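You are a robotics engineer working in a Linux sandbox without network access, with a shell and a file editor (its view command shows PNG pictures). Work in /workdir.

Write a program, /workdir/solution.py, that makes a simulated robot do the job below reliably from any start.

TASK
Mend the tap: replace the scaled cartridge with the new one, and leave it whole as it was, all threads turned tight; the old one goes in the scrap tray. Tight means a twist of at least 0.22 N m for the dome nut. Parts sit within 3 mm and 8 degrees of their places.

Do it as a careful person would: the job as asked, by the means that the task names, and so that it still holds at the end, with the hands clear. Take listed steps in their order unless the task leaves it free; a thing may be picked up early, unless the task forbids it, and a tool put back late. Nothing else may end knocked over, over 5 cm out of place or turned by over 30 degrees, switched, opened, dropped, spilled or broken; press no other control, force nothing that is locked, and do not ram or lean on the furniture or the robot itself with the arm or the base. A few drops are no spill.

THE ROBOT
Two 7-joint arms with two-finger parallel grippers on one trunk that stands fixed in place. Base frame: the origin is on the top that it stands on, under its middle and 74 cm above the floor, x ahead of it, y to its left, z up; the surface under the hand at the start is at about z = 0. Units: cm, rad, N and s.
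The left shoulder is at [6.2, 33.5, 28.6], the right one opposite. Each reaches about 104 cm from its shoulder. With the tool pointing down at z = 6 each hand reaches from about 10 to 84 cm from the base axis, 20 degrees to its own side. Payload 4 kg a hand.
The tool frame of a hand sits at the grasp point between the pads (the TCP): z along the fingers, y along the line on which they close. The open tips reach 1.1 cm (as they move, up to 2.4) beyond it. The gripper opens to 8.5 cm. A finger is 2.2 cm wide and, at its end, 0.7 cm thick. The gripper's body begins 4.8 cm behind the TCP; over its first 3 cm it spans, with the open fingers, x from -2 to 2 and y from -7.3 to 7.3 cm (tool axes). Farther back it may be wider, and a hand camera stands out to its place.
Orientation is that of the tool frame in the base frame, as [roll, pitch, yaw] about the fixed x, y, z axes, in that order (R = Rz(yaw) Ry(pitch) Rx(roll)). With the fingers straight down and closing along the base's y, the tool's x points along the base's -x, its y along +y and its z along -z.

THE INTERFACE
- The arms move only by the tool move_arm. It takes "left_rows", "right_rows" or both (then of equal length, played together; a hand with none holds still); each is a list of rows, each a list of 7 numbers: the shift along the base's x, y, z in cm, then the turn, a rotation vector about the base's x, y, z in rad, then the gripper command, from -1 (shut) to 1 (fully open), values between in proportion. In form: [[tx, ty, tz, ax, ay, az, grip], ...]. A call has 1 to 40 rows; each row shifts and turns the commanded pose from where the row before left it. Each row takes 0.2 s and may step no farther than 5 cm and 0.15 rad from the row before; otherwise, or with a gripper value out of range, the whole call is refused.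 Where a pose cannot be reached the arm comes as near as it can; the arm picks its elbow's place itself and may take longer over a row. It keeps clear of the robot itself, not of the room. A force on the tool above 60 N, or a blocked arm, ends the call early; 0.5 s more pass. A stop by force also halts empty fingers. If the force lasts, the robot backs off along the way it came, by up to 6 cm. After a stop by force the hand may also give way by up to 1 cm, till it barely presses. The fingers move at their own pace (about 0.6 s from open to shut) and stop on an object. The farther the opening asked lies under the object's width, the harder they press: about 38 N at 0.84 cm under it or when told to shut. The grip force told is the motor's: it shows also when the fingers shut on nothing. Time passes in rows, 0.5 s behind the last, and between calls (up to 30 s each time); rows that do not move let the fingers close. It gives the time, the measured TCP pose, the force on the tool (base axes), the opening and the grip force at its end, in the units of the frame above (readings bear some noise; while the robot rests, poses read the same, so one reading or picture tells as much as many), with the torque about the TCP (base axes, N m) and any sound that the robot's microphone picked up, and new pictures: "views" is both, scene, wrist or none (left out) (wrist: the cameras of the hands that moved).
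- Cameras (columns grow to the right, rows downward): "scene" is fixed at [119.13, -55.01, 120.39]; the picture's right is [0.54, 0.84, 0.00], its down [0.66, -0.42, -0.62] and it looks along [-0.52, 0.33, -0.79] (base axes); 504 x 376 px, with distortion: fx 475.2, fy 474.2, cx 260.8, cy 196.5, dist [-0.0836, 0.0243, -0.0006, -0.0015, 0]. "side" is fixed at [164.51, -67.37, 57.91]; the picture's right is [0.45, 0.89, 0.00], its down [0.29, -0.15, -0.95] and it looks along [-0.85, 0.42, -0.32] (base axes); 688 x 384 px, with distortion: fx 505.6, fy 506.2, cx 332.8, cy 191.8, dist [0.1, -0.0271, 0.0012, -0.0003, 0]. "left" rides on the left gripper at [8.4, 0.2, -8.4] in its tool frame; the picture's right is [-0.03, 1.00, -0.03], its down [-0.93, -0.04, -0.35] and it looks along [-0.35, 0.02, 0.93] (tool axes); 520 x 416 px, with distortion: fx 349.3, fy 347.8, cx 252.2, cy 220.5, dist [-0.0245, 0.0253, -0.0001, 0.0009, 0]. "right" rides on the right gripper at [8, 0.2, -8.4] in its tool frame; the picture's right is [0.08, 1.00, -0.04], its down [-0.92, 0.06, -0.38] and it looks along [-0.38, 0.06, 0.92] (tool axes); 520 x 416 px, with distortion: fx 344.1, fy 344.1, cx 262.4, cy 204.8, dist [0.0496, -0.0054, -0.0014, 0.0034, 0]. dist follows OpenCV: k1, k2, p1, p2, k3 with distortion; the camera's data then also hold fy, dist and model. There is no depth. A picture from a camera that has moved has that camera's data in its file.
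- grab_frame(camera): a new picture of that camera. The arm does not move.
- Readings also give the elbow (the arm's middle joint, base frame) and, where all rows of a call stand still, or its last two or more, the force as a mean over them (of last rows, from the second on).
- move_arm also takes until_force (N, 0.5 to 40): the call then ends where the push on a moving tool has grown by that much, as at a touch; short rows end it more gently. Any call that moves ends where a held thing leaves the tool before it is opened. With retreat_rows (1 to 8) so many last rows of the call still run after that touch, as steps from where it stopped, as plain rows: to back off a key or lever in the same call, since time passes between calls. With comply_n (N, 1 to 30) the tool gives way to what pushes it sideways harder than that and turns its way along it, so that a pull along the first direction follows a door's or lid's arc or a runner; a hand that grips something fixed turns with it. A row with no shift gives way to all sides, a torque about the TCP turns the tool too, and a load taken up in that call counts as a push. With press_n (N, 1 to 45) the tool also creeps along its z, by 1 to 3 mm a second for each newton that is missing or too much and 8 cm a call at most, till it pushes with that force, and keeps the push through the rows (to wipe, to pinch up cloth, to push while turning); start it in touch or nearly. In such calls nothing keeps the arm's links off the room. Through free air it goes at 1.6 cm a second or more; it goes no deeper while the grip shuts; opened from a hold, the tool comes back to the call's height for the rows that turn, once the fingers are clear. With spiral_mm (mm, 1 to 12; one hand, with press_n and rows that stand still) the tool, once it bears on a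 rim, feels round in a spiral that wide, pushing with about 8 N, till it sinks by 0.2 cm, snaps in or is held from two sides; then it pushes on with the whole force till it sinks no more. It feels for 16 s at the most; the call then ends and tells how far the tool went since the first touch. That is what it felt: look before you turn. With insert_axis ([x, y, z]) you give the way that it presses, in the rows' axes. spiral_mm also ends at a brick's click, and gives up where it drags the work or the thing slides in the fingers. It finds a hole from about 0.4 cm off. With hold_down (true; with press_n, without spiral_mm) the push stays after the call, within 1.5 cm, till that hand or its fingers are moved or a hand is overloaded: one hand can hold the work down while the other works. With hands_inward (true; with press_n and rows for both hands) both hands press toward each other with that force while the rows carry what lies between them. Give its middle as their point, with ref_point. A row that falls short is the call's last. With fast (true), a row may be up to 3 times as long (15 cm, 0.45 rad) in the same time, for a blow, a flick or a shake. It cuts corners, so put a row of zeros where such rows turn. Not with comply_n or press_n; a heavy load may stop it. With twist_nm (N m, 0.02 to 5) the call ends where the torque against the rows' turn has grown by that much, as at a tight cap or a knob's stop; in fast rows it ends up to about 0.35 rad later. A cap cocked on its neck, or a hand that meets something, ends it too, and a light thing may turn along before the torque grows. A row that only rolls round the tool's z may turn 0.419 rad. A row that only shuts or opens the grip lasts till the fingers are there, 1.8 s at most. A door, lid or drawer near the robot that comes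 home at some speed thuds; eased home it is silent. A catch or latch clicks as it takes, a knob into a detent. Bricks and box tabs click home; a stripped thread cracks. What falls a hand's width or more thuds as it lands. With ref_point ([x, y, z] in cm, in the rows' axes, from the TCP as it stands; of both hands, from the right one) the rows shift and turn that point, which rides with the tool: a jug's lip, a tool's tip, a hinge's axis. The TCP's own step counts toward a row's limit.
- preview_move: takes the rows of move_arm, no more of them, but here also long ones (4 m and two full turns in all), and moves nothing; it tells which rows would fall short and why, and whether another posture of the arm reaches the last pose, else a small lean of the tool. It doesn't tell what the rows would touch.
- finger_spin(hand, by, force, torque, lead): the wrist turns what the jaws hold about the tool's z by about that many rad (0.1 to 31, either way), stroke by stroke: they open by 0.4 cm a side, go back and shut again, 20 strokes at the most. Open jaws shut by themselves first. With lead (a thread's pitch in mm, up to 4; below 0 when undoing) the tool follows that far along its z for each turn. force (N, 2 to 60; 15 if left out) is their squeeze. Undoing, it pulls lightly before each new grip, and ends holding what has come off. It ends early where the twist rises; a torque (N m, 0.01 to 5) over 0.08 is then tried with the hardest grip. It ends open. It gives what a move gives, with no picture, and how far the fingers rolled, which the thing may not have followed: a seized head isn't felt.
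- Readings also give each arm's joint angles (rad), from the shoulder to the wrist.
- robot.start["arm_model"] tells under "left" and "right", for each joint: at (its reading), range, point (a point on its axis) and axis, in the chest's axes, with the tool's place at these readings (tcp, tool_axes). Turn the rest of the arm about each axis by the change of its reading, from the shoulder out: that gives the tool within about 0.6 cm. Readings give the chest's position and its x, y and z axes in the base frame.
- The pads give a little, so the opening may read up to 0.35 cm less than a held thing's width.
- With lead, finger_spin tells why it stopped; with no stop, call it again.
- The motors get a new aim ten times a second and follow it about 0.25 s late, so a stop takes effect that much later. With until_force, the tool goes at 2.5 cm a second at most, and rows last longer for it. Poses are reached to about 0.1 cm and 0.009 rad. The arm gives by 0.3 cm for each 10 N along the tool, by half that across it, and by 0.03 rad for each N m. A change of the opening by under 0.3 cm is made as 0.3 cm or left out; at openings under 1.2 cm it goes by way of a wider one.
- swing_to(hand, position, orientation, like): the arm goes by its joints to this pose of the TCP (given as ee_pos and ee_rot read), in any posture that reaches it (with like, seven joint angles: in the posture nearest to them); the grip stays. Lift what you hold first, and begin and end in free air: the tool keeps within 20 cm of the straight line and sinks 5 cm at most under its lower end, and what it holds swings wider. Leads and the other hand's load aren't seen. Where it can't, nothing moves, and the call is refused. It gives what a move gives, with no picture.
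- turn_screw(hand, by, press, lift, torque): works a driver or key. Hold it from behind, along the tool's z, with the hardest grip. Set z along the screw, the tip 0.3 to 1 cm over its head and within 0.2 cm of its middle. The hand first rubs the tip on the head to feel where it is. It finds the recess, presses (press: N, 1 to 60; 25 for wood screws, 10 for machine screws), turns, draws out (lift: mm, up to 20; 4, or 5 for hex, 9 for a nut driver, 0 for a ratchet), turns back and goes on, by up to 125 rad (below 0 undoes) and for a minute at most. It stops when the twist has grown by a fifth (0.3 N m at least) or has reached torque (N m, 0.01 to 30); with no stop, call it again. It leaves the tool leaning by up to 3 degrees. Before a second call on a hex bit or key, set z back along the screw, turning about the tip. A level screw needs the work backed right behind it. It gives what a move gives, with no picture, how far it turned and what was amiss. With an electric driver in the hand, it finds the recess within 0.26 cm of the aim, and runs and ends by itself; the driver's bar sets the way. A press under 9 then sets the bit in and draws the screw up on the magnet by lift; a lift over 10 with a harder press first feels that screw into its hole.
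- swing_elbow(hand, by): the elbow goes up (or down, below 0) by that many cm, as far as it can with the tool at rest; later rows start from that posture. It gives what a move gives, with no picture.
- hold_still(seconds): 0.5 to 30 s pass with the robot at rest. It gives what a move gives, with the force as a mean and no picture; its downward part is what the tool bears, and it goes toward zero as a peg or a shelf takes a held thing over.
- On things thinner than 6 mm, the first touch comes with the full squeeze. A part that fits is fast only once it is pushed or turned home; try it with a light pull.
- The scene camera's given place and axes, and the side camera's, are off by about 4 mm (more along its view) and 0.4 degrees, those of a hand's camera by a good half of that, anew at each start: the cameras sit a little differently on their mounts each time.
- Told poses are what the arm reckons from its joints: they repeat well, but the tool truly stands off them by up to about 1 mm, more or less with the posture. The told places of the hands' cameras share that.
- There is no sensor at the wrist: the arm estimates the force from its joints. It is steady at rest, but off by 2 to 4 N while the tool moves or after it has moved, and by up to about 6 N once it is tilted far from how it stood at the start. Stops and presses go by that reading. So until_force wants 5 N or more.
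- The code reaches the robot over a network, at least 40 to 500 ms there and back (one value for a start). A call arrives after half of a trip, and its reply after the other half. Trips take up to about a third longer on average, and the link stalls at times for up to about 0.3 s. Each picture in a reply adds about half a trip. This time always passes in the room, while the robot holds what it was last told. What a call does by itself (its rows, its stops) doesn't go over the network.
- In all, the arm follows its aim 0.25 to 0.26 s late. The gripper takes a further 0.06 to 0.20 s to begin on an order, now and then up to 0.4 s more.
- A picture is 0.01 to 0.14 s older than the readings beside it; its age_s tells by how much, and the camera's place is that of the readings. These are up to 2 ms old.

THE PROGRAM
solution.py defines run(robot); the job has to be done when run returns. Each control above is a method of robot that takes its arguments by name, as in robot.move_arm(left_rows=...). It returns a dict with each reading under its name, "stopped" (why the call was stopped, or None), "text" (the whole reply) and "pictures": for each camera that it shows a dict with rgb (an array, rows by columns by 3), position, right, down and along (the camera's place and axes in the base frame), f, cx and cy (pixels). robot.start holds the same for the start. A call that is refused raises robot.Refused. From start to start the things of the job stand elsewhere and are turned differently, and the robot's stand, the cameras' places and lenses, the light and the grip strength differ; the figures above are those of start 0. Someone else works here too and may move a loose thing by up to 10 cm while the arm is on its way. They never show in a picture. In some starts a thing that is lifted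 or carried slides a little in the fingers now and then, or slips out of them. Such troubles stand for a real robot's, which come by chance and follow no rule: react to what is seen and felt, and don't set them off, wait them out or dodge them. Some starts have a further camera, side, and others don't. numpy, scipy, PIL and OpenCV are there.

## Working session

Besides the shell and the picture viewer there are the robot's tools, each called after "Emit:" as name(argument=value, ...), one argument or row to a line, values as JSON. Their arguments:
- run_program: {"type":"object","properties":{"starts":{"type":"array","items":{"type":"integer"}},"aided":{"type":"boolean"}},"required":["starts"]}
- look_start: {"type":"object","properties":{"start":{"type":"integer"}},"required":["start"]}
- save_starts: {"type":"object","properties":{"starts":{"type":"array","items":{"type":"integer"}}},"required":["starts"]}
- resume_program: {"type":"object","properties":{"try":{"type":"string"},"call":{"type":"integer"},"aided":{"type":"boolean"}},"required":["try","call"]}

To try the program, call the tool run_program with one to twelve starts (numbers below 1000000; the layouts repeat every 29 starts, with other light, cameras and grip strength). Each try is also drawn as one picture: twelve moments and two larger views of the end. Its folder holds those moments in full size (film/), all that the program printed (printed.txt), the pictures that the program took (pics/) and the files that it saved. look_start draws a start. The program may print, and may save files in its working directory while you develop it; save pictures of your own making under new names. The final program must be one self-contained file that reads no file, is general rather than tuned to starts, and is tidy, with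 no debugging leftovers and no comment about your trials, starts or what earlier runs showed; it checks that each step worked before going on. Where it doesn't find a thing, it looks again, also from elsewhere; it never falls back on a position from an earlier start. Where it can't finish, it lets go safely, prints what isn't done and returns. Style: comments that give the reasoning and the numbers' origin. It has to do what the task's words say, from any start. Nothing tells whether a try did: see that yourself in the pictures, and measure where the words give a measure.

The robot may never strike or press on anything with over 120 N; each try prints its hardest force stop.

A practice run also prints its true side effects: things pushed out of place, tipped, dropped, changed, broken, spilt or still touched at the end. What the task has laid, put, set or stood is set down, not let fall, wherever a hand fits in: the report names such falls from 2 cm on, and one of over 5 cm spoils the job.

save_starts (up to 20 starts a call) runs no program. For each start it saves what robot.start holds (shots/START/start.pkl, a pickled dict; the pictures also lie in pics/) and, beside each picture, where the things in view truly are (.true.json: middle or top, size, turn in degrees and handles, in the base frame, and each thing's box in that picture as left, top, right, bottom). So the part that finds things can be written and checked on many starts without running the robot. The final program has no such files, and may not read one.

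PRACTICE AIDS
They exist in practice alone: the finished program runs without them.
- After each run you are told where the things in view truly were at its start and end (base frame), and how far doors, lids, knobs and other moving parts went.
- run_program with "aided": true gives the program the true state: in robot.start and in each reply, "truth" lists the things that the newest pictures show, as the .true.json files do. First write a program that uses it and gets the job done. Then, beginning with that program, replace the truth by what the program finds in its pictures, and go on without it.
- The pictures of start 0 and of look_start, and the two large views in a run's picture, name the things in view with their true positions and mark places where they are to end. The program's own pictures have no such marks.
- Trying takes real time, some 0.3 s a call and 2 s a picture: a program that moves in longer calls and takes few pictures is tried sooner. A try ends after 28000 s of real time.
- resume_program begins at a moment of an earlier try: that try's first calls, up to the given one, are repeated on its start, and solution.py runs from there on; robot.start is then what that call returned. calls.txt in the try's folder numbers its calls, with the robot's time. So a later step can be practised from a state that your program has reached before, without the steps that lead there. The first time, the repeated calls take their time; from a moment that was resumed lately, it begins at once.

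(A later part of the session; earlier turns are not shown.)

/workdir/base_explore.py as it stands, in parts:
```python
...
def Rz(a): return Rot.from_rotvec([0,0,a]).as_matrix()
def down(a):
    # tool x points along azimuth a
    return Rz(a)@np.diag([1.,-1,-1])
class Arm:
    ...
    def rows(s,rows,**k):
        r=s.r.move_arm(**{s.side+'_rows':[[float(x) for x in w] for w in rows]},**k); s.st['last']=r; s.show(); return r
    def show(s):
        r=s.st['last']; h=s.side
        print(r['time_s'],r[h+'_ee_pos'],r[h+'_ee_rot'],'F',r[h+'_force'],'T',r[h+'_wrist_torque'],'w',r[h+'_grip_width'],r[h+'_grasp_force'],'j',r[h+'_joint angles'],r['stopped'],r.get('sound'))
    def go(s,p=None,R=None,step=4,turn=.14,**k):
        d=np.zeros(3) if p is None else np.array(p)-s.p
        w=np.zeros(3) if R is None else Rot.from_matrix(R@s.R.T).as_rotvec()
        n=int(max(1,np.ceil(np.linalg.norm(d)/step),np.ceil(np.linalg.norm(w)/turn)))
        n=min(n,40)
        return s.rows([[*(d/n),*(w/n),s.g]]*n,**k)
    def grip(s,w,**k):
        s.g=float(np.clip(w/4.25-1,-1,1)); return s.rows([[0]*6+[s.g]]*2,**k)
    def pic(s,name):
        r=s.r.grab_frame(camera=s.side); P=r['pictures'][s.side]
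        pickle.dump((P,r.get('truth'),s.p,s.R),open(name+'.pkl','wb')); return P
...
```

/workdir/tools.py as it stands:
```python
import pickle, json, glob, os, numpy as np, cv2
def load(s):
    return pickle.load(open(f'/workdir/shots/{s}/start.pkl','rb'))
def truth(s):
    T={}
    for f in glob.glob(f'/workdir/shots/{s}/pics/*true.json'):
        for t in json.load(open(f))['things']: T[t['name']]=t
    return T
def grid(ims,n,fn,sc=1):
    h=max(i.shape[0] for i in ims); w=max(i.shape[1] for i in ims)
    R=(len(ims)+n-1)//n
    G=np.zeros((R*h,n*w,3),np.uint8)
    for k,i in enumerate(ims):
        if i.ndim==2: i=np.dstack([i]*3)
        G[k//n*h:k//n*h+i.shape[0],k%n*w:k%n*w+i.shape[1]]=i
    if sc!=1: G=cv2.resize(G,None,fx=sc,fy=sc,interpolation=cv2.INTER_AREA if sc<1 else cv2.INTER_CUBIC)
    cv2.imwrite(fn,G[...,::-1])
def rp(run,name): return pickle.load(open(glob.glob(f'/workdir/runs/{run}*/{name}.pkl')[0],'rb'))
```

```bash
cd /workdir; head -60 runs/004_start0/printed.txt | sed 's/ j \[[^]]*\]//' | grep -v '^\[\]'
```

```text
2.4 [25.0, 35.09, 44.99] [-3.138, 0.002, -3.141] F [-0.1, -1.2, 0.4] T [0.33, -0.09, -0.02] w 8.53 0.0 None None
5.3 [57.26, -16.63, 22.06] [-3.136, -0.002, -2.81] F [-1.0, 1.7, -2.0] T [-0.19, -0.14, -0.06] w 8.53 0.1 None None
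6.8 [57.26, -16.62, 22.07] [-3.136, -0.002, -2.81] F [-1.2, 1.7, -2.1] T [-0.2, -0.17, -0.07] w 5.51 0.1 None None
8.8 [57.29, -16.64, 15.33] [3.135, 0.002, -2.81] F [-0.1, 0.5, -1.0] T [-0.04, 0.07, 0.17] w 5.51 0.1 None None
11.0 [57.35, -16.56, 15.36] [3.133, 0.004, -2.81] F [0.1, 2.9, 2.0] T [-0.16, -0.21, -0.02] w 3.64 37.6 None None
12.9 [57.36, -16.56, 15.36] [3.135, 0.002, -2.81] F [-1.2, 1.6, -2.5] T [-0.11, -0.26, 0.03] w 3.64 37.6 None None
["right joints allow a turn about the tool's z of: [5.934, -0.698]"]
14.4 [57.36, -16.56, 15.36] [3.135, 0.002, -2.81] F [-1.2, 1.6, -8.5] T [-0.13, -0.25, 0.0] w 3.64 38.3 None None
["right joints allow a turn about the tool's z of: [5.934, -0.698]"]
15.8 [57.33, -16.58, 15.36] [3.134, 0.002, -2.808] F [-1.2, 1.3, -14.6] T [-0.12, -0.28, 0.04] w 3.64 38.3 None None
["right joints allow a turn about the tool's z of: [5.934, -0.698]"]
17.3 [57.29, -16.6, 15.46] [3.134, -0.005, -2.81] F [0.0, 0.7, -16.2] T [-0.26, 0.24, -0.02] w 3.64 37.3 None None
["right joints allow a turn about the tool's z of: [5.934, -0.698]"]
18.7 [57.25, -16.6, 15.61] [3.133, -0.007, -2.808] F [1.4, 2.2, -18.7] T [-0.42, 0.52, 0.13] w 3.64 37.9 None None
["right joints allow a turn about the tool's z of: [5.934, -0.698]"]
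20.2 [57.27, -16.62, 15.88] [3.133, -0.007, -2.808] F [-0.8, 2.7, -18.6] T [-0.4, 0.21, 0.11] w 3.64 37.6 None None
["right joints allow a turn about the tool's z of: [5.934, -0.698]"]
21.6 [57.23, -16.59, 16.01] [3.133, -0.007, -2.808] F [0.4, 3.5, -18.2] T [-0.51, 0.37, 0.1] w 3.64 37.7 None None
["right joints allow a turn about the tool's z of: [5.934, -0.698]"]
23.1 [57.31, -16.63, 16.22] [3.133, -0.007, -2.808] F [0.3, 1.8, -17.7] T [-0.23, 0.36, 0.19] w 3.64 37.9 None None
["right joints allow a turn about the tool's z of: [5.934, -0.698]"]
24.5 [57.28, -16.62, 16.42] [3.131, -0.009, -2.808] F [0.0, 1.8, -19.7] T [-0.26, 0.27, 0.13] w 3.64 37.9 None None
["right joints allow a turn about the tool's z of: [5.934, -0.698]"]
25.9 [57.27, -16.57, 16.62] [3.133, -0.007, -2.808] F [-0.3, 1.1, -18.0] T [-0.19, 0.26, 0.15] w 3.64 37.9 None None
["right joints allow a turn about the tool's z of: [5.934, -0.698]"]
    mixer tap body [58.7, -16.1, 6.6] 19.0 1 [1.0, 12.2]
    new cartridge [39.5, -16.4, 3.2] -15.0 0 [0.0, 6.3]
    dome nut [57.1, -16.6, 12.2] -52.0 1 [10.8, 13.7]
    tap lever [59.8, -15.7, 15.2] 19.0 1 [13.9, 16.5]
    mixer tap body [58.7, -16.1, 6.6] 19.0 1 [1.0, 12.2]
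    new cartridge [39.5, -16.4, 3.2] -15.0 0 [0.0, 6.3]
    dome nut [57.1, -16.6, 12.2] -52.0 1 [10.8, 13.7]
    tap lever [59.8, -15.7, 15.2] 19.0 1 [13.9, 16.5]
29.5 [57.35, -16.65, 22.73] [3.142, 0.0, -2.808] F [-0.4, 0.3, -18.9] T [-0.17, 0.18, 0.03] w 3.64 37.9 None None
32.0 [54.16, -5.67, 22.15] [-3.14, 0.007, -2.814] F [-0.8, 3.3, -17.9] T [-0.57, 0.01, 0.23] w 3.64 38.1 None None
33.4 [54.07, -5.0, 17.32] [-3.14, 0.009, -2.814] F [-0.6, -0.2, -16.9] T [-0.02, 0.09, 0.05] w 3.64 38.0 None None
35.6 [53.95, -4.73, 15.58] [3.135, 0.016, -2.813] F [-0.7, 1.2, -18.2] T [-0.2, 0.19, 0.05] w 3.64 37.4 stopped in row 7 (right hand): the force on the tool changed by as much as was asked; the commanded pose now lies on the row's line, as far along as the tool got None
["right joints allow a turn about the tool's z of: [5.236, -0.873]", "stopped in row 7 (right hand): the force on the tool changed by as much as was asked; the commanded pose now lies on the row's line, as far along as the tool got"]
38.6 [53.95, -4.71, 15.57] [3.138, 0.009, -2.815] F [-1.0, 1.9, -0.6] T [-0.24, -0.05, 0.15] w 6.01 0.1 None None
40.1 [54.03, -4.71, 15.33] [3.138, 0.009, -2.824] F [-1.0, 0.7, 0.0] T [-0.13, -0.08, 0.17] w 6.01 0.0 None None
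    mixer tap body [55.6, -4.1, 5.4] 19.0 0 [0.0, 10.7]
    new cartridge [39.5, -16.4, 3.2] -15.0 0 [0.0, 6.3]
    dome nut [53.8, -4.7, 11.0] -52.0 0 [9.6, 12.4]
    tap lever [56.5, -3.8, 14.0] 19.0 0 [12.8, 15.1]
    mixer tap body [55.6, -4.1, 5.4] 19.0 0 [0.0, 10.7]
    new cartridge [39.5, -16.4, 3.2] -15.0 0 [0.0, 6.3]
    dome nut [53.8, -4.7, 11.0] -52.0 0 [9.6, 12.4]
    tap lever [56.5, -3.8, 14.0] 19.0 0 [12.8, 15.1]
42.8 [54.08, -4.64, 15.63] [3.138, 0.009, -2.824] F [0.6, 1.8, -1.0] T [-0.28, 0.11, 0.08] w 6.01 0.1 None None
44.5 [57.27, -16.67, 17.98] [-3.141, 0.005, -2.811] F [0.2, 2.2, -0.5] T [-0.36, 0.05, -0.02] w 6.01 0.2 None None
46.0 [57.28, -16.64, 17.98] [-3.14, 0.005, -2.811] F [0.2, 2.2, -0.5] T [-0.39, 0.05, -0.02] w 6.98 0.0 None None
47.8 [57.35, -16.65, 12.39] [3.131, 0.007, -2.812] F [-0.9, -1.4, 9.2] T [0.53, 0.22, 0.25] w 7.09 1.9 None None
51.3 [57.22, -16.63, 12.25] [3.123, 0.002, -2.808] F [-0.4, 2.9, 0.1] T [-0.41, 0.04, 0.03] w 0.0 30.7 the jaws are shut, and hold nothing None
['fingers rolled: 0.0', 'strokes: 0', 'stopped: the jaws are shut, and hold nothing']
    mixer tap body [57.0, -8.3, 5.4] 36.0 0 [0.0, 10.7]
    new cartridge [39.5, -16.4, 3.2] -15.0 0 [0.0, 6.3]
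    dome nut [55.5, -9.4, 11.0] -35.0 0 [9.6, 12.4]
    tap lever [57.8, -7.8, 14.0] 36.0 0 [12.8, 15.1]
    scaled cartridge [55.6, -9.4, 11.1] 36.0 0 [7.9, 14.3]
    mixer tap body [57.0, -8.3, 5.4] 36.0 0 [0.0, 10.7]
```

View /workdir/runs/004_start0/film.png

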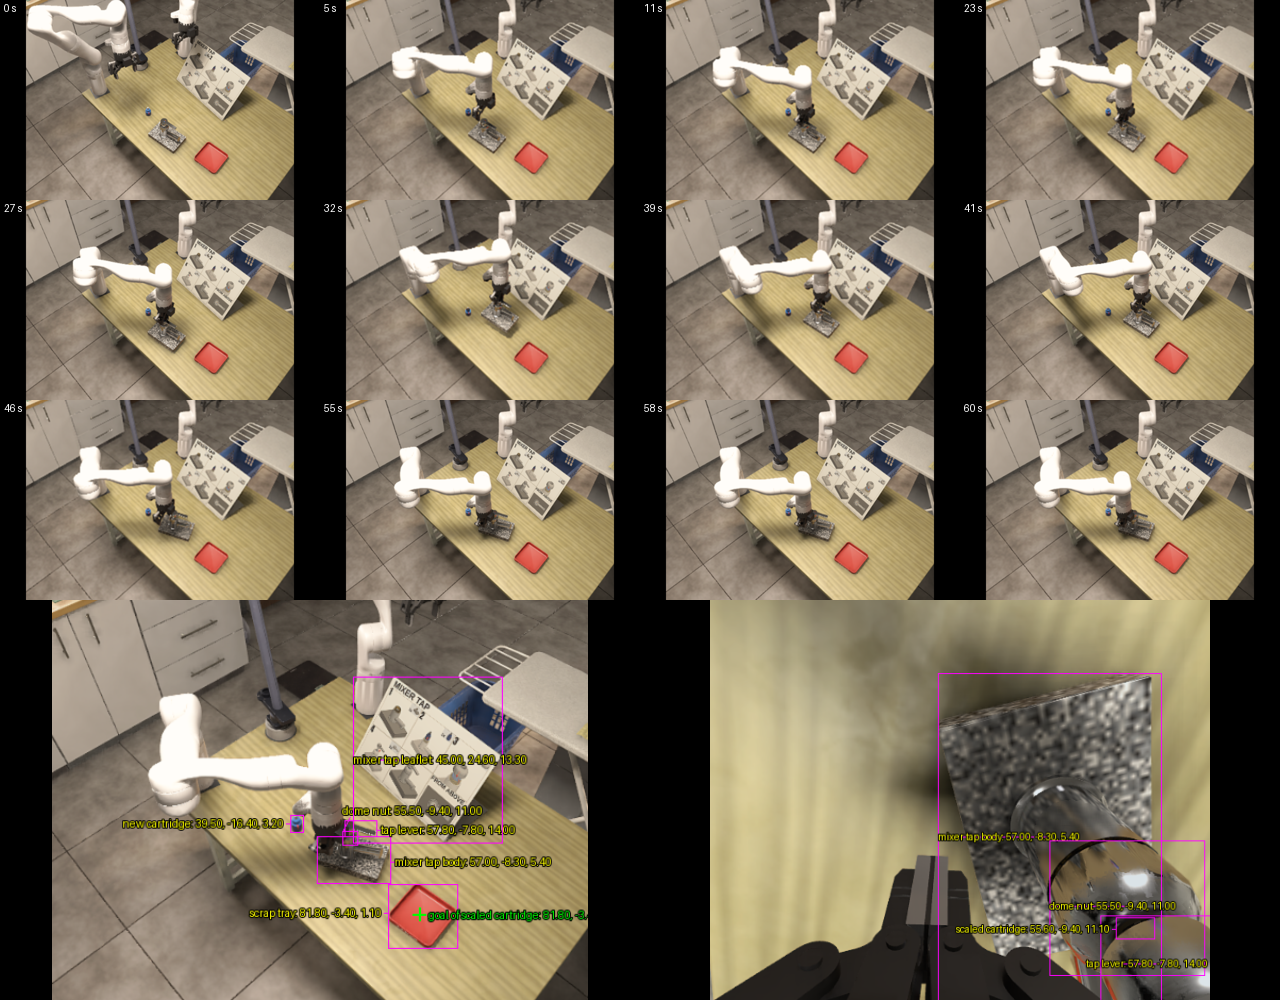

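```bash
cd /workdir; sed -n 33,36p runs/004_start0/printed.txt | cut -c1-220; cat > kin.py <<'E'
import numpy as np
from scipy.spatial.transform import Rotation as Rot
def rot(ax,a):
    x,y,z=ax; K=np.array([[0,-z,y],[z,0,-x],[-y,x,0]]); return np.eye(3)+np.sin(a)*K+(1-np.cos(a))*K@K
class Chain:
    def __init__(s,start,side):
        m=start['arm_model'][side]; o=np.array(start['chest position'])
        s.q0=np.array(m['at']); s.lo,s.hi=np.array(m['range']).T
        s.pt=np.array(m['point'])+o; s.ax=np.array(m['axis']); s.ax/=np.linalg.norm(s.ax,axis=1)[:,None]
        s.tcp=np.array(m['tcp'])+o; s.R0=np.array(m['tool_axes']).T
    def fk(s,q):
        R=np.eye(3); t=np.zeros(3); P=[];A=[]
        for i in range(7):
            P.append(R@s.pt[i]+t); A.append(R@s.ax[i])
            R=R@rot(s.ax[i],q[i]-s.q0[i]); t=P[-1]-R@s.pt[i]
        return R@s.tcp+t,R@s.R0,np.array(P),np.array(A)
E
python3 -c "
from kin import *; from tools import *
np.set_printoptions(precision=2,suppress=True)
d=load(0)
for side in ['left','right']:
    c=Chain(d,side); p,R,P,A=c.fk(np.zeros(7)); print(side,p,'\n',R,'\n',np.hstack([P,A]))
print(c.fk(np.array([2.691, -1.548, 1.616, 1.538, 0.424, 0.656, 1.147]))[0],Rot.from_matrix(c.fk(np.array([2.691, -1.548, 1.616, 1.538, 0.424, 0.656, 1.147]))[1]).as_euler('xyz'))
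for s in range(29):
    d=load(s); print(s,d['left_joint angles'],d['left_ee_rot'][2],d['right_joint angles'],d['right_ee_rot'][2], [round(float(np.degrees(np.arctan2(*Chain(d,k).fk(np.zeros(7))[3][1][1::-1])))) for k in ['left','right']])
"
```

```text
    tap lever [59.8, -15.7, 15.2] 19.0 1 [13.9, 16.5]
29.5 [57.35, -16.65, 22.73] [3.142, 0.0, -2.808] F [-0.4, 0.3, -18.9] T [-0.17, 0.18, 0.03] w 3.64 37.9 j [2.829, -0.979, 1.733, 1.302, 0.962, 1.59, 2.527] None None
32.0 [54.16, -5.67, 22.15] [-3.14, 0.007, -2.814] F [-0.8, 3.3, -17.9] T [-0.57, 0.01, 0.23] w 3.64 38.1 j [3.06, -1.084, 1.602, 1.26, 1.103, 1.684, 2.272] None None
33.4 [54.07, -5.0, 17.32] [-3.14, 0.009, -2.814] F [-0.6, -0.2, -16.9] T [-0.02, 0.09, 0.05] w 3.64 38.0 j [3.061, -1.185, 1.574, 1.333, 1.204, 1.655, 2.203] None None
left [  5.96  32.85 133.05] 
 [[-1.  0. -0.]
 [-0. -1.  0.]
 [-0.  0.  1.]] 
 [[  5.98  32.99  15.75   0.     0.    -1.  ]
 [  5.98  33.52  28.58  -0.     1.     0.  ]
 [  5.98  34.16  49.62  -0.    -0.     1.  ]
 [  5.97  33.53  70.65  -0.     1.     0.  ]
 [  5.97  32.89  91.5   -0.    -0.     1.  ]
 [  5.97  32.88 102.1    0.     1.    -0.  ]
 [  5.96  32.86 118.84  -0.     0.     1.  ]]
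right [  6.01 -32.88 133.05] 
 [[-1. -0.  0.]
 [ 0. -1. -0.]
 [ 0. -0.  1.]] 
 [[  5.98 -33.01  15.75   0.     0.     1.  ]
 [  5.98 -33.55  28.58   0.     1.     0.  ]
 [  5.98 -34.18  49.62   0.    -0.    -1.  ]
 [  5.98 -33.54  70.66   0.     1.     0.  ]
 [  5.99 -32.9   91.5   -0.     0.    -1.  ]
 [  5.99 -32.89 102.1    0.     1.     0.  ]
 [  6.   -32.87 118.84  -0.     0.    -1.  ]]
[55.16  6.87 20.17] [-2.87 -1.26  1.42]
0 [0.403, 0.188, -0.319, 1.414, 0.059, 1.548, 2.423] -3.141 [2.187, -0.562, 1.257, 1.609, 0.538, 1.702, 2.238] 3.14 [90, 90]
1 [2.131, -0.497, 1.365, 1.738, 0.485, 1.52, 2.318] -3.139 [0.572, 0.171, -0.105, 1.351, 0.019, 1.618, 2.468] 3.142 [90, 90]
2 [-0.864, 0.511, -1.747, 1.541, 0.508, 1.684, 2.293] -3.14 [0.414, 0.194, -0.316, 1.426, 0.059, 1.531, 2.416] -3.142 [90, 90]
3 [0.255, 0.372, 0.909, 1.541, -0.297, 1.374, -2.463] -3.141 [0.792, 0.342, -0.01, 1.269, 0.003, 1.529, 2.339] 3.14 [90, 90]
4 [0.548, 0.442, 1.107, 1.473, -0.394, 1.468, -2.581] -3.141 [0.394, 0.175, -0.314, 1.442, 0.054, 1.534, 2.435] -3.141 [90, 90]
5 [-0.794, 0.578, -1.752, 1.578, 0.571, 1.663, 2.21] 3.14 [0.6, 0.262, -0.164, 1.44, 0.04, 1.443, 2.374] 3.137 [90, 90]
6 [0.021, 0.176, 0.51, 1.651, -0.089, 1.335, -2.639] 3.141 [0.841, 0.391, -0.002, 1.173, 0.002, 1.576, 2.297] 3.14 [90, 90]
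7 [0.408, 0.232, 1.005, 1.368, -0.195, 1.644, -2.571] 3.14 [0.876, 0.412, 0.026, 1.201, -0.01, 1.527, 2.292] -3.142 [90, 90]
8 [0.014, 0.058, 0.38, 1.527, -0.021, 1.56, -2.777] -3.14 [0.798, 0.391, -0.033, 1.429, 0.014, 1.321, 2.309] 3.142 [90, 90]
9 [0.25, 0.204, 0.565, 1.368, -0.108, 1.599, -2.836] 3.14 [0.646, 0.52, -0.098, 0.986, 0.049, 1.635, 2.412] 3.14 [90, 90]
10 [0.227, 0.126, -0.433, 1.499, 0.052, 1.529, 2.482] -3.142 [1.632, -0.182, 0.983, 1.674, 0.15, 1.567, 2.484] 3.14 [90, 90]
11 [0.386, 0.237, 0.937, 1.407, -0.19, 1.592, -2.608] -3.142 [0.513, 0.438, -0.185, 1.096, 0.079, 1.613, 2.463] 3.141 [90, 90]
12 [0.353, 0.401, -0.337, 1.309, 0.129, 1.454, 2.463] 3.14 [1.522, -0.216, 0.867, 1.684, 0.164, 1.597, 2.48] -3.142 [90, 90]
13 [0.372, 0.236, 0.908, 1.529, -0.192, 1.466, -2.606] -3.137 [0.871, 0.452, -0.007, 1.333, 0.003, 1.358, 2.264] -3.141 [90, 90]
14 [-0.892, 0.452, -1.358, 1.581, 0.445, 1.47, 2.649] 3.142 [0.41, 0.415, -0.307, 1.115, 0.122, 1.627, 2.456] 3.142 [90, 90]
15 [2.058, -0.641, 1.269, 1.484, 0.63, 1.82, 2.463] 3.142 [0.644, 0.279, -0.113, 1.527, 0.031, 1.337, 2.382] 3.141 [90, 90]
16 [-0.026, 0.429, 0.648, 1.318, -0.255, 1.477, -2.489] -3.142 [0.672, 0.291, -0.105, 1.435, 0.03, 1.415, 2.365] -3.142 [90, 90]
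17 [0.75, 0.553, 0.068, 0.852, -0.037, 1.737, 2.443] 3.141 [1.398, -0.429, 0.881, 1.682, 0.332, 1.737, 2.635] -3.138 [90, 90]
18 [0.689, -0.065, 0.209, 1.573, 0.014, 1.634, 2.662] 3.142 [0.356, 0.171, -0.349, 1.478, 0.059, 1.501, 2.436] -3.141 [90, 90]
19 [-0.113, 0.082, 0.497, 1.517, -0.04, 1.553, -2.532] 3.142 [0.841, 0.372, 0.026, 1.215, -0.01, 1.557, 2.325] -3.141 [90, 90]
20 [-0.136, 0.251, 0.483, 1.534, -0.119, 1.386, -2.512] 3.139 [0.894, 0.422, 0.068, 1.386, -0.028, 1.333, 2.316] 3.14 [90, 90]
21 [0.627, 0.766, -0.056, 0.787, 0.037, 1.588, 2.475] 3.141 [0.03, 0.113, 0.609, 1.593, -0.066, 1.456, -2.555] -3.14 [90, 90]
22 [0.251, 0.194, 0.714, 1.438, -0.127, 1.557, -2.684] 3.14 [0.834, 0.387, -0.002, 1.248, 0.0, 1.508, 2.304] 3.14 [90, 90]
23 [2.056, -0.489, 1.302, 1.724, 0.469, 1.559, 2.347] -3.14 [0.302, 0.159, -0.396, 1.45, 0.061, 1.545, 2.447] 3.141 [90, 90]
24 [-0.958, 0.461, -1.424, 1.587, 0.457, 1.491, 2.653] -3.14 [0.84, 0.372, 0.023, 1.187, -0.009, 1.585, 2.323] -3.14 [90, 90]
25 [-0.328, 0.428, 0.436, 1.375, -0.18, 1.377, -2.379] -3.14 [0.892, 0.459, -0.002, 1.243, 0.002, 1.44, 2.248] 3.141 [90, 90]
26 [0.007, 0.195, 0.656, 1.562, -0.12, 1.424, -2.485] 3.141 [0.81, 0.401, -0.031, 1.412, 0.012, 1.328, 2.3] 3.141 [90, 90]
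27 [0.548, 0.73, -0.164, 0.85, 0.11, 1.569, 2.471] -3.142 [-0.234, 0.278, 0.469, 1.459, -0.126, 1.435, -2.433] -3.14 [90, 90]
28 [0.4, 0.314, 1.007, 1.393, -0.264, 1.574, -2.56] -3.141 [0.808, 0.36, 0.0, 1.361, 0.0, 1.421, 2.334] -3.141 [90, 90]
```

Emit:
save_starts(
  starts=[29,30,46,58,75,104],
)

```text
shots/29: start.pkl, pics/000_scene.true.json, pics/000_right.true.json, pics/000_left.true.json, pics/000_side.true.json
shots/30: start.pkl, pics/000_scene.true.json, pics/000_right.true.json, pics/000_left.true.json, pics/000_side.true.json
shots/46: start.pkl, pics/000_scene.true.json, pics/000_right.true.json, pics/000_left.true.json, pics/000_side.true.json
shots/58: start.pkl, pics/000_scene.true.json, pics/000_right.true.json, pics/000_left.true.json, pics/000_side.true.json
shots/75: start.pkl, pics/000_scene.true.json, pics/000_right.true.json, pics/000_left.true.json, pics/000_side.true.json
shots/104: start.pkl, pics/000_scene.true.json, pics/000_right.true.json, pics/000_left.true.json, pics/000_side.true.json
```

```bash
cd /workdir; python3 -c "
from tools import *
for s in [0,29,58,1,30,17,46,75,104]:
    d=load(s); print(s,list(d['pictures']),d['left_ee_pos'],d['right_ee_pos'], d['pictures']['scene']['position'],d['pictures']['left']['f'],d['pictures']['left']['rgb'].shape)
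    print('    ',[(n[:9],t.get('centre',t.get('top')),t['yaw'],t['size'][0]) for n,t in sorted(truth(s).items())])
"
```

```text
0 ['scene', 'right', 'left', 'side'] [36.48, 9.27, 38.32] [38.3, -25.51, 38.03] [119.13 -55.01 120.39] 349.3 (416, 520, 3)
     [('dome nut', [57.3, -16.6, 11.0], -52.0, 4.8), ('mixer tap', [59.0, -16.0, 5.4], 19.0, 17.7), ('mixer tap', [45.0, 24.6, 13.3], 5.0, 42.0), ('new cartr', [39.5, -16.4, 3.2], -15.0, 3.6), ('scrap tra', [81.8, -3.4, 0.4], 16.0, 12.0), ('tap lever', [59.9, -15.7, 14.0], 19.0, 9.3)]
29 ['scene', 'right', 'left', 'side'] [36.66, 8.64, 34.69] [35.65, -29.05, 37.77] [133.74 -50.17 110.45] 360.5 (416, 520, 3)
     [('dome nut', [57.3, -16.6, 11.0], -52.0, 4.8), ('mixer tap', [59.0, -16.0, 5.4], 19.0, 17.7), ('mixer tap', [45.0, 24.6, 13.3], 5.0, 42.0), ('new cartr', [39.5, -16.4, 3.2], -15.0, 3.6), ('scrap tra', [81.8, -3.4, 0.4], 16.0, 12.0), ('tap lever', [59.9, -15.7, 14.0], 19.0, 9.3)]
58 ['scene', 'right', 'left', 'side'] [45.55, 6.25, 41.12] [50.3, -37.15, 30.77] [109.46 -37.8   89.89] 280.1 (416, 520, 3)
     [('dome nut', [57.3, -16.6, 11.0], -52.0, 4.8), ('mixer tap', [59.0, -16.0, 5.4], 19.0, 17.7), ('mixer tap', [45.0, 24.6, 13.3], 5.0, 42.0), ('new cartr', [39.5, -16.4, 3.2], -15.0, 3.6), ('scrap tra', [81.8, -3.4, 0.4], 17.0, 12.0), ('tap lever', [59.9, -15.7, 14.0], 19.0, 9.3)]
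1 ['scene', 'right', 'left', 'side'] [38.27, 25.58, 33.64] [36.39, -9.47, 40.65] [107.94  51.76  97.57] 294.3 (416, 520, 3)
     [('dome nut', [27.1, 0.7, 11.1], -84.0, 5.2), ('mixer tap', [27.7, 2.6, 5.1], 71.0, 19.2), ('new cartr', [13.0, -14.5, 2.7], 90.0, 3.8), ('scaled ca', [27.1, 0.9, 11.3], 71.0, 3.8), ('scrap tra', [22.5, 36.4, 0.3], 52.0, 13.8), ('tap lever', [28.0, 3.6, 14.4], 71.0, 10.0)]
30 ['scene', 'right', 'left', 'side'] [43.53, 32.52, 37.82] [35.85, -11.49, 37.07] [77.32 59.69 68.02] 336.5 (416, 520, 3)
     [('dome nut', [27.1, 0.7, 11.1], -84.0, 5.2), ('mixer tap', [27.7, 2.6, 5.1], 71.0, 19.2), ('new cartr', [13.0, -14.5, 2.7], 90.0, 3.8), ('scrap tra', [22.5, 36.4, 0.3], 52.0, 13.8), ('tap lever', [28.0, 3.6, 14.4], 71.0, 10.0)]
17 ['scene', 'right', 'left', 'side'] [45.92, -2.17, 38.58] [30.5, -34.33, 41.34] [  6.99 -85.11  65.79] 359.0 (416, 520, 3)
     [('dome nut', [24.5, -31.1, 11.1], 13.0, 5.1), ('mixer tap', [26.5, -30.7, 5.4], 13.0, 18.7), ('mixer tap', [42.5, 24.2, 13.0], 22.0, 42.0), ('new cartr', [18.7, -20.9, 3.0], -9.0, 3.8), ('scrap tra', [68.1, -9.8, 0.8], 12.0, 12.8), ('tap lever', [27.4, -30.5, 14.5], 13.0, 9.8)]
46 ['scene', 'right', 'left', 'side'] [45.72, -4.95, 40.19] [38.85, -49.19, 35.31] [114.72 -45.06  69.62] 352.9 (416, 520, 3)
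     [('dome nut', [24.5, -31.1, 11.1], 13.0, 5.1), ('mixer tap', [26.5, -30.7, 5.4], 13.0, 18.7), ('mixer tap', [42.5, 24.2, 13.0], 22.0, 42.0), ('new cartr', [18.7, -20.9, 3.0], -9.0, 3.8), ('scrap tra', [68.1, -9.8, 0.1], 12.0, 11.4), ('tap lever', [27.4, -30.5, 14.5], 13.0, 9.8)]
75 ['scene', 'right', 'left', 'side'] [45.92, -2.1, 36.17] [39.9, -48.58, 41.17] [115.26 -46.43  68.01] 307.2 (416, 520, 3)
     [('dome nut', [24.5, -31.1, 11.1], 13.0, 5.1), ('mixer tap', [26.5, -30.7, 5.4], 13.0, 18.7), ('mixer tap', [42.5, 24.2, 13.0], 22.0, 42.0), ('new cartr', [18.7, -20.9, 3.0], -9.0, 3.8), ('scrap tra', [68.1, -9.8, 0.8], 12.0, 12.8), ('tap lever', [27.4, -30.5, 14.5], 13.0, 9.8)]
104 ['scene', 'right', 'left', 'side'] [45.49, -6.81, 39.72] [42.26, -57.06, 32.52] [100.33 -36.3   92.05] 359.6 (416, 520, 3)
     [('dome nut', [24.5, -31.1, 11.1], 13.0, 5.1), ('mixer tap', [26.5, -30.7, 5.4], 13.0, 18.7), ('mixer tap', [42.5, 24.2, 13.0], 22.0, 42.0), ('new cartr', [18.7, -20.9, 3.0], -9.0, 3.8), ('scaled ca', [24.7, -31.1, 11.4], 13.0, 3.8), ('scrap tra', [68.1, -9.8, 0.1], 12.0, 11.4), ('tap lever', [27.4, -30.5, 14.5], 13.0, 9.8)]
```

```bash
cd /workdir; cat >> tools.py <<'E'
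def proj(P,X):
    X=np.asarray(X,float)-P['position']; z=X@P['along']; x=X@P['right']/z; y=X@P['down']/z
    k1,k2,p1,p2,k3=P['dist']; r=x*x+y*y; d=1+k1*r+k2*r*r+k3*r**3
    return np.stack([P['f']*(x*d+2*p1*x*y+p2*(r+2*x*x))+P['cx'],P['fy']*(y*d+p1*(r+2*y*y)+2*p2*x*y)+P['cy']],-1)
def crop(P,X,half,out=400):
    u=proj(P,X); h=half*P['f']/((np.array(X)-P['position'])@P['along']); k=out/(2*h)
    M=np.array([[k,0,out/2-k*u[0]],[0,k,out/2-k*u[1]]]); return cv2.warpAffine(P['rgb'],M,(out,out),flags=cv2.INTER_CUBIC),M
E
python3 -c "
from tools import *
from scipy.spatial.transform import Rotation as Rot
ims=[]
for s,cam,h in [(8,'scene','left'),(23,'scene','right'),(7,'scene','left'),(2,'scene','right'),(0,'side','right'),(16,'scene','left'),(13,'scene','left'),(10,'scene','left')]:
    d=load(s); P=d['pictures'][cam]; p=np.array(d[h+'_ee_pos']); R=Rot.from_euler('xyz',d[h+'_ee_rot']).as_matrix()
    im,M=crop(P,p+[0,0,10],17)
    for q,c in [([0,0,0],(255,0,0)),([8.2,0,-8.4],(0,255,0)),([0,0,-15],(0,0,255)),([-6,0,-17],(255,255,0)),([6,0,-17],(255,0,255))]:
        u=M@np.append(proj(P,p+R@q),1); cv2.circle(im,tuple(int(v) for v in u),3,c,-1)
    ims.append(im)
grid(ims,4,'v/a.png')"
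```

```text
(no output)
```

View /workdir/v/a.png

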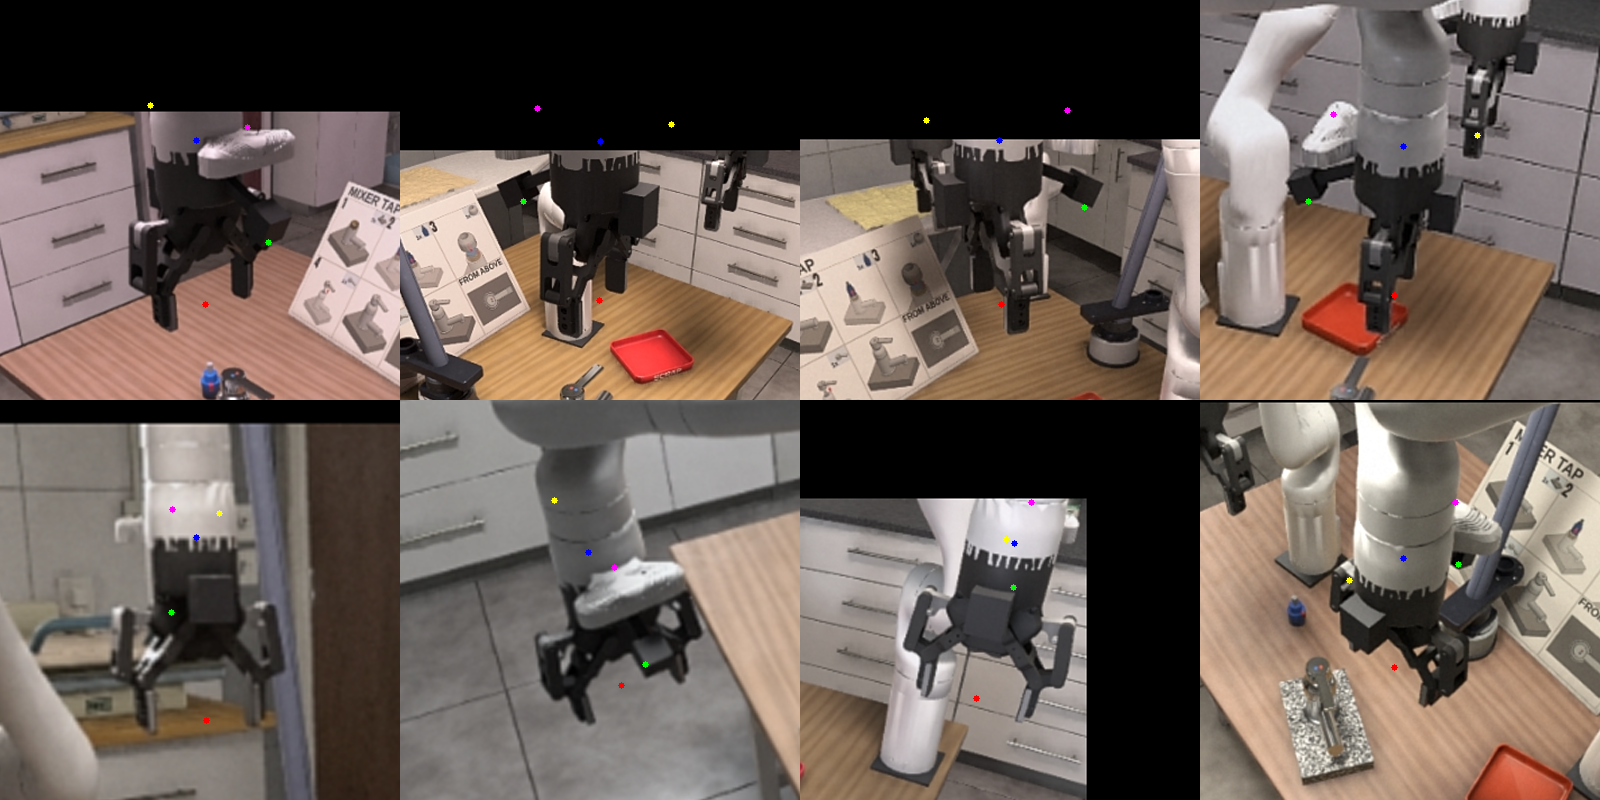

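```bash
cd /workdir; cat >> kin.py <<'E'
    def ik(s,p,R):
        w=p-R[:,2]*31; sg=s.ax[0][2]; az=np.arctan2(w[1]-s.pt[0][1],w[0]-s.pt[0][0]); best=None
        for j5 in (0,1.5,-1.5):
            q=np.array([sg*az,.7,0,1.3,j5,1.,0.])
            for it in range(80):
                t,Q,P,A=s.fk(q); e=np.r_[(p-t)/40,Rot.from_matrix(R@Q.T).as_rotvec()]
                if np.abs(e).max()<1e-4: break
                J=np.vstack([np.cross(A,t-P).T/40,A.T]); J[:,2]=0
                d=J.T@np.linalg.solve(J@J.T+1e-3*np.eye(6),e); q+=d*min(1,.4/np.abs(d).max())
            q=(q+np.pi)%(2*np.pi)-np.pi
            m=min((q-s.lo).min(),(s.hi-q).min())
            if np.abs(e).max()<1e-3 and (best is None or m>best[0]): best=(m,q)
        return best
E
cat base_explore.py kin.py > base2.py; cat >> base2.py <<'E'
def tr(A,names=None):
    T={t['name']:t for t in A.r.grab_frame(camera='scene')['truth']+A.r.grab_frame(camera=A.side)['truth']}
    for t in T.values():
        if 'leaf' not in t['name'] and 'tray' not in t['name'] and (names is None or any(n in t['name'] for n in names)): print('   ',t['name'],t.get('centre'),t['yaw'],t.get('tilt'),t.get('foot_top_z'))
    return T
def extra(r):
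    print([l for l in r['text'].split('\n') if not l.startswith(('left_','right_','chest','time_s')) and 'joints allow' not in l])
def swing(A,p,R):
    b=Chain(A.r.start,A.side).ik(np.array(p,float),R); print('ik',b)
    A.st['last']=A.r.swing_to(hand=A.side,position=[float(v) for v in p],orientation=Rot.from_matrix(R).as_euler('xyz').tolist(),like=b[1].tolist()); A.show()
def lean(az,t,roll):
    return Rz(az)@Rot.from_rotvec([0,t,0]).as_matrix()@down(roll)
E
cat base2.py > solution.py; cat >> solution.py <<'E'
def run(robot):
    st={'last':robot.start}
    T={t['name']:t for t in robot.start['truth']}
    nut=np.array(T['dome nut']['centre']); yaw=np.radians(T['mixer tap body']['yaw']); z0=T['mixer tap body']['foot_top_z'][0]; k=T['mixer tap body']['size'][0]/17.7
    w='right' if nut[1]<0 else 'left'
    H=Arm(robot,'left' if w=='right' else 'right',st); A=Arm(robot,w,st)
    x,y=nut[:2]; B=Rz(yaw)
    R=down(yaw if w=='right' else yaw+np.pi)
    swing(A,[x,y,27],R)
    H.grip(0)
    az=yaw+np.pi/2; Q=lean(az,np.radians(45),0); tip=np.array([x,y,z0+2.6*k])+B@[-1,4.3,0]; hp=tip-2.4*Q[:,2]-1.1*Q[:,0]
    swing(H,hp+B@[0,12,25],Q); H.go(hp+B@[0,4,6],Q); H.go(hp+[0,0,1.5],Q); H.pic('h0')
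    extra(H.go(hp-[0,0,2],Q,step=.2,until_force=25))
    A.grip(5.5); A.go([x,y,z0+13*k+2.3],R); A.pic('a0'); A.grip(0); H.show()
    for i in range(12):
        A.rows([[0,0,.2,0,0,0,A.g]]+[[0]*6+[A.g]]*2); print(st['last'][H.side+'_force'])
    tr(A)
    A.go([x,y,22],R); A.pic('a3')
    s=np.array([x,y,z0])+B@[-17,0,0]
    A.go(s+[0,0,22],R); A.go(s+[0,0,4],R); extra(A.go(s+[0,0,1],R,step=.2,until_force=6)); A.pic('a4'); A.grip(6); A.pic('a5')
    A.go(s+[0,0,10],R); A.pic('a6'); tr(A,['lever'])
    H.go(hp+[0,0,2],Q); hp=hp+B@[8.5,0,0]; H.go(hp+[0,0,1.5],Q); extra(H.go(hp-[0,0,2],Q,step=.2,until_force=25))
    A.go(s+[0,0,20],R); A.go([x,y,18],R); A.grip(7); A.pic('a7')
    A.go([x,y,z0+9.8*k+2.1],R); A.pic('a8')
    for i in range(4):
        r=robot.finger_spin(hand=w,by=-6,force=30,lead=-1.5); st['last']=r; A.show(); extra(r); tr(A,['nut','body'])
        if r[w+'_grasp_force']>5: break
    A.pic('a9')
E
```

```text
(no output)
```

Emit:
run_program(
  starts=[0],
  aided=true,
)

```text
start 0: the program ran to its end; ended at 215 s after 59 calls; force stops 0; side effects: mixer body is still touched; picture: runs/006_start0/film.png
truly, at the start (base frame, cm): mixer tap body middle [59.0, -16.0, 5.4], turned 19.0 degrees; new cartridge middle [39.5, -16.4, 3.2], turned -15.0 degrees; dome nut middle [57.3, -16.6, 11.0], turned -52.0 degrees; tap lever middle [59.9, -15.7, 14.0], turned 19.0 degrees; scrap tray top [81.8, -3.4, 0.4], turned 16.0 degrees; mixer tap leaflet middle [45.0, 24.6, 13.3], turned 5.0 degrees
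truly, at the end (base frame, cm): mixer tap body middle [60.1, -17.2, 5.4], turned 55.0 degrees; new cartridge middle [39.4, -16.3, 3.2], turned -15.0 degrees; dome nut middle [59.1, -18.7, 11.4], turned -176.0 degrees; tap lever middle [43.9, -21.2, 1.2], turned 19.0 degrees; scaled cartridge middle [59.1, -18.6, 11.2], turned 55.0 degrees; scrap tray top [81.8, -3.4, 0.4], turned 16.0 degrees; scrap tray middle [81.8, -3.4, 1.1], turned 16.0 degrees; mixer tap leaflet middle [45.0, 24.6, 13.3], turned 5.0 degrees
n row 16 (left hand): the force on the tool changed by as much as was asked; the commanded pose now lies on the row's line, as far along as the tool got None
["stopped in row 16 (left hand): the force on the tool changed by as much as was asked; the commanded pose now lies on the row's line, as far along as the tool got"]
75.4 [41.19, -22.14, 20.05] [-3.138, 0.0, 0.335] F [-1.2, 2.0, -1.5] T [-0.31, -0.18, 0.05] w 6.01 0.1 j [0.271, 0.271, -0.03, 1.916, 0.005, 0.956, 0.033] None None
77.3 [57.35, -16.53, 17.89] [3.138, 0.005, 0.326] F [-1.0, 1.8, 0.1] T [-0.19, -0.07, 0.19] w 6.01 0.0 j [0.302, 0.653, -0.014, 1.351, 0.014, 1.143, 0.007] None None
78.7 [57.31, -16.54, 17.92] [3.138, 0.0, 0.327] F [-1.6, 1.8, -0.7] T [-0.15, -0.13, 0.13] w 6.98 0.0 j [0.302, 0.649, -0.014, 1.356, 0.014, 1.136, 0.007] None None
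80.5 [57.27, -16.67, 11.88] [3.142, 0.002, 0.334] F [-0.9, 1.6, 0.1] T [-0.08, -0.09, 0.25] w 6.98 0.1 j [0.295, 0.719, -0.019, 1.438, 0.014, 0.986, 0.016] None None
109.3 [57.11, -16.89, 12.16] [-3.138, 0.002, -3.093] F [0.5, 2.1, -2.2] T [-0.31, 0.11, 0.1] w 7.27 0.1 j [-0.096, 0.845, -0.752, 1.429, 0.613, 1.11, 2.426] None None
['fingers rolled: -6.004', 'strokes: 3']
    mixer tap body [58.9, -16.3, 5.4] 19.0 0 [0.0, 10.7]
    dome nut [57.1, -16.9, 11.1] -68.0 0 [9.8, 12.5]
148.2 [57.13, -16.92, 12.37] [3.131, 0.001, 2.909] F [-0.2, 1.7, -1.6] T [-0.09, -0.03, 0.09] w 7.27 0.0 j [-0.08, 0.82, -0.698, 1.435, 0.555, 1.08, 2.19] None None
['fingers rolled: -6.004', 'strokes: 3']
    mixer tap body [58.9, -16.3, 5.4] 19.0 0 [0.0, 10.7]
    dome nut [57.1, -16.9, 11.3] -84.0 0 [9.9, 12.7]
199.0 [57.95, -17.64, 12.86] [3.124, -0.014, 1.178] F [1.1, 2.7, 0.2] T [-0.29, 0.31, 0.04] w 7.2 0.0 j [0.136, 0.717, -0.26, 1.438, 0.206, 0.99, 0.733] it turns too hard, or the strokes slip, at about 1.34 N m None
['fingers rolled: -4.608', 'strokes: 5', 'stopped: it turns too hard, or the strokes slip, at about 1.34 N m']
    mixer tap body [59.3, -16.6, 5.4] 47.0 0 [0.0, 10.7]
    dome nut [58.1, -18.0, 11.4] 176.0 0 [10.0, 12.8]
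213.1 [58.9, -18.2, 13.19] [3.105, -0.014, 1.368] F [-1.2, 2.4, 0.0] T [-0.34, -0.14, 0.14] w 7.24 0.1 j [0.098, 0.726, -0.307, 1.421, 0.251, 0.993, 0.906] it turns too hard, or the strokes slip, at about 1.26 N m None
['fingers rolled: -0.105', 'strokes: 2', 'stopped: it turns too hard, or the strokes slip, at about 1.26 N m']
    mixer tap body [60.1, -17.2, 5.4] 55.0 0 [0.0, 10.7]
    dome nut [59.1, -18.7, 11.4] -176.0 0 [10.0, 12.8]
```

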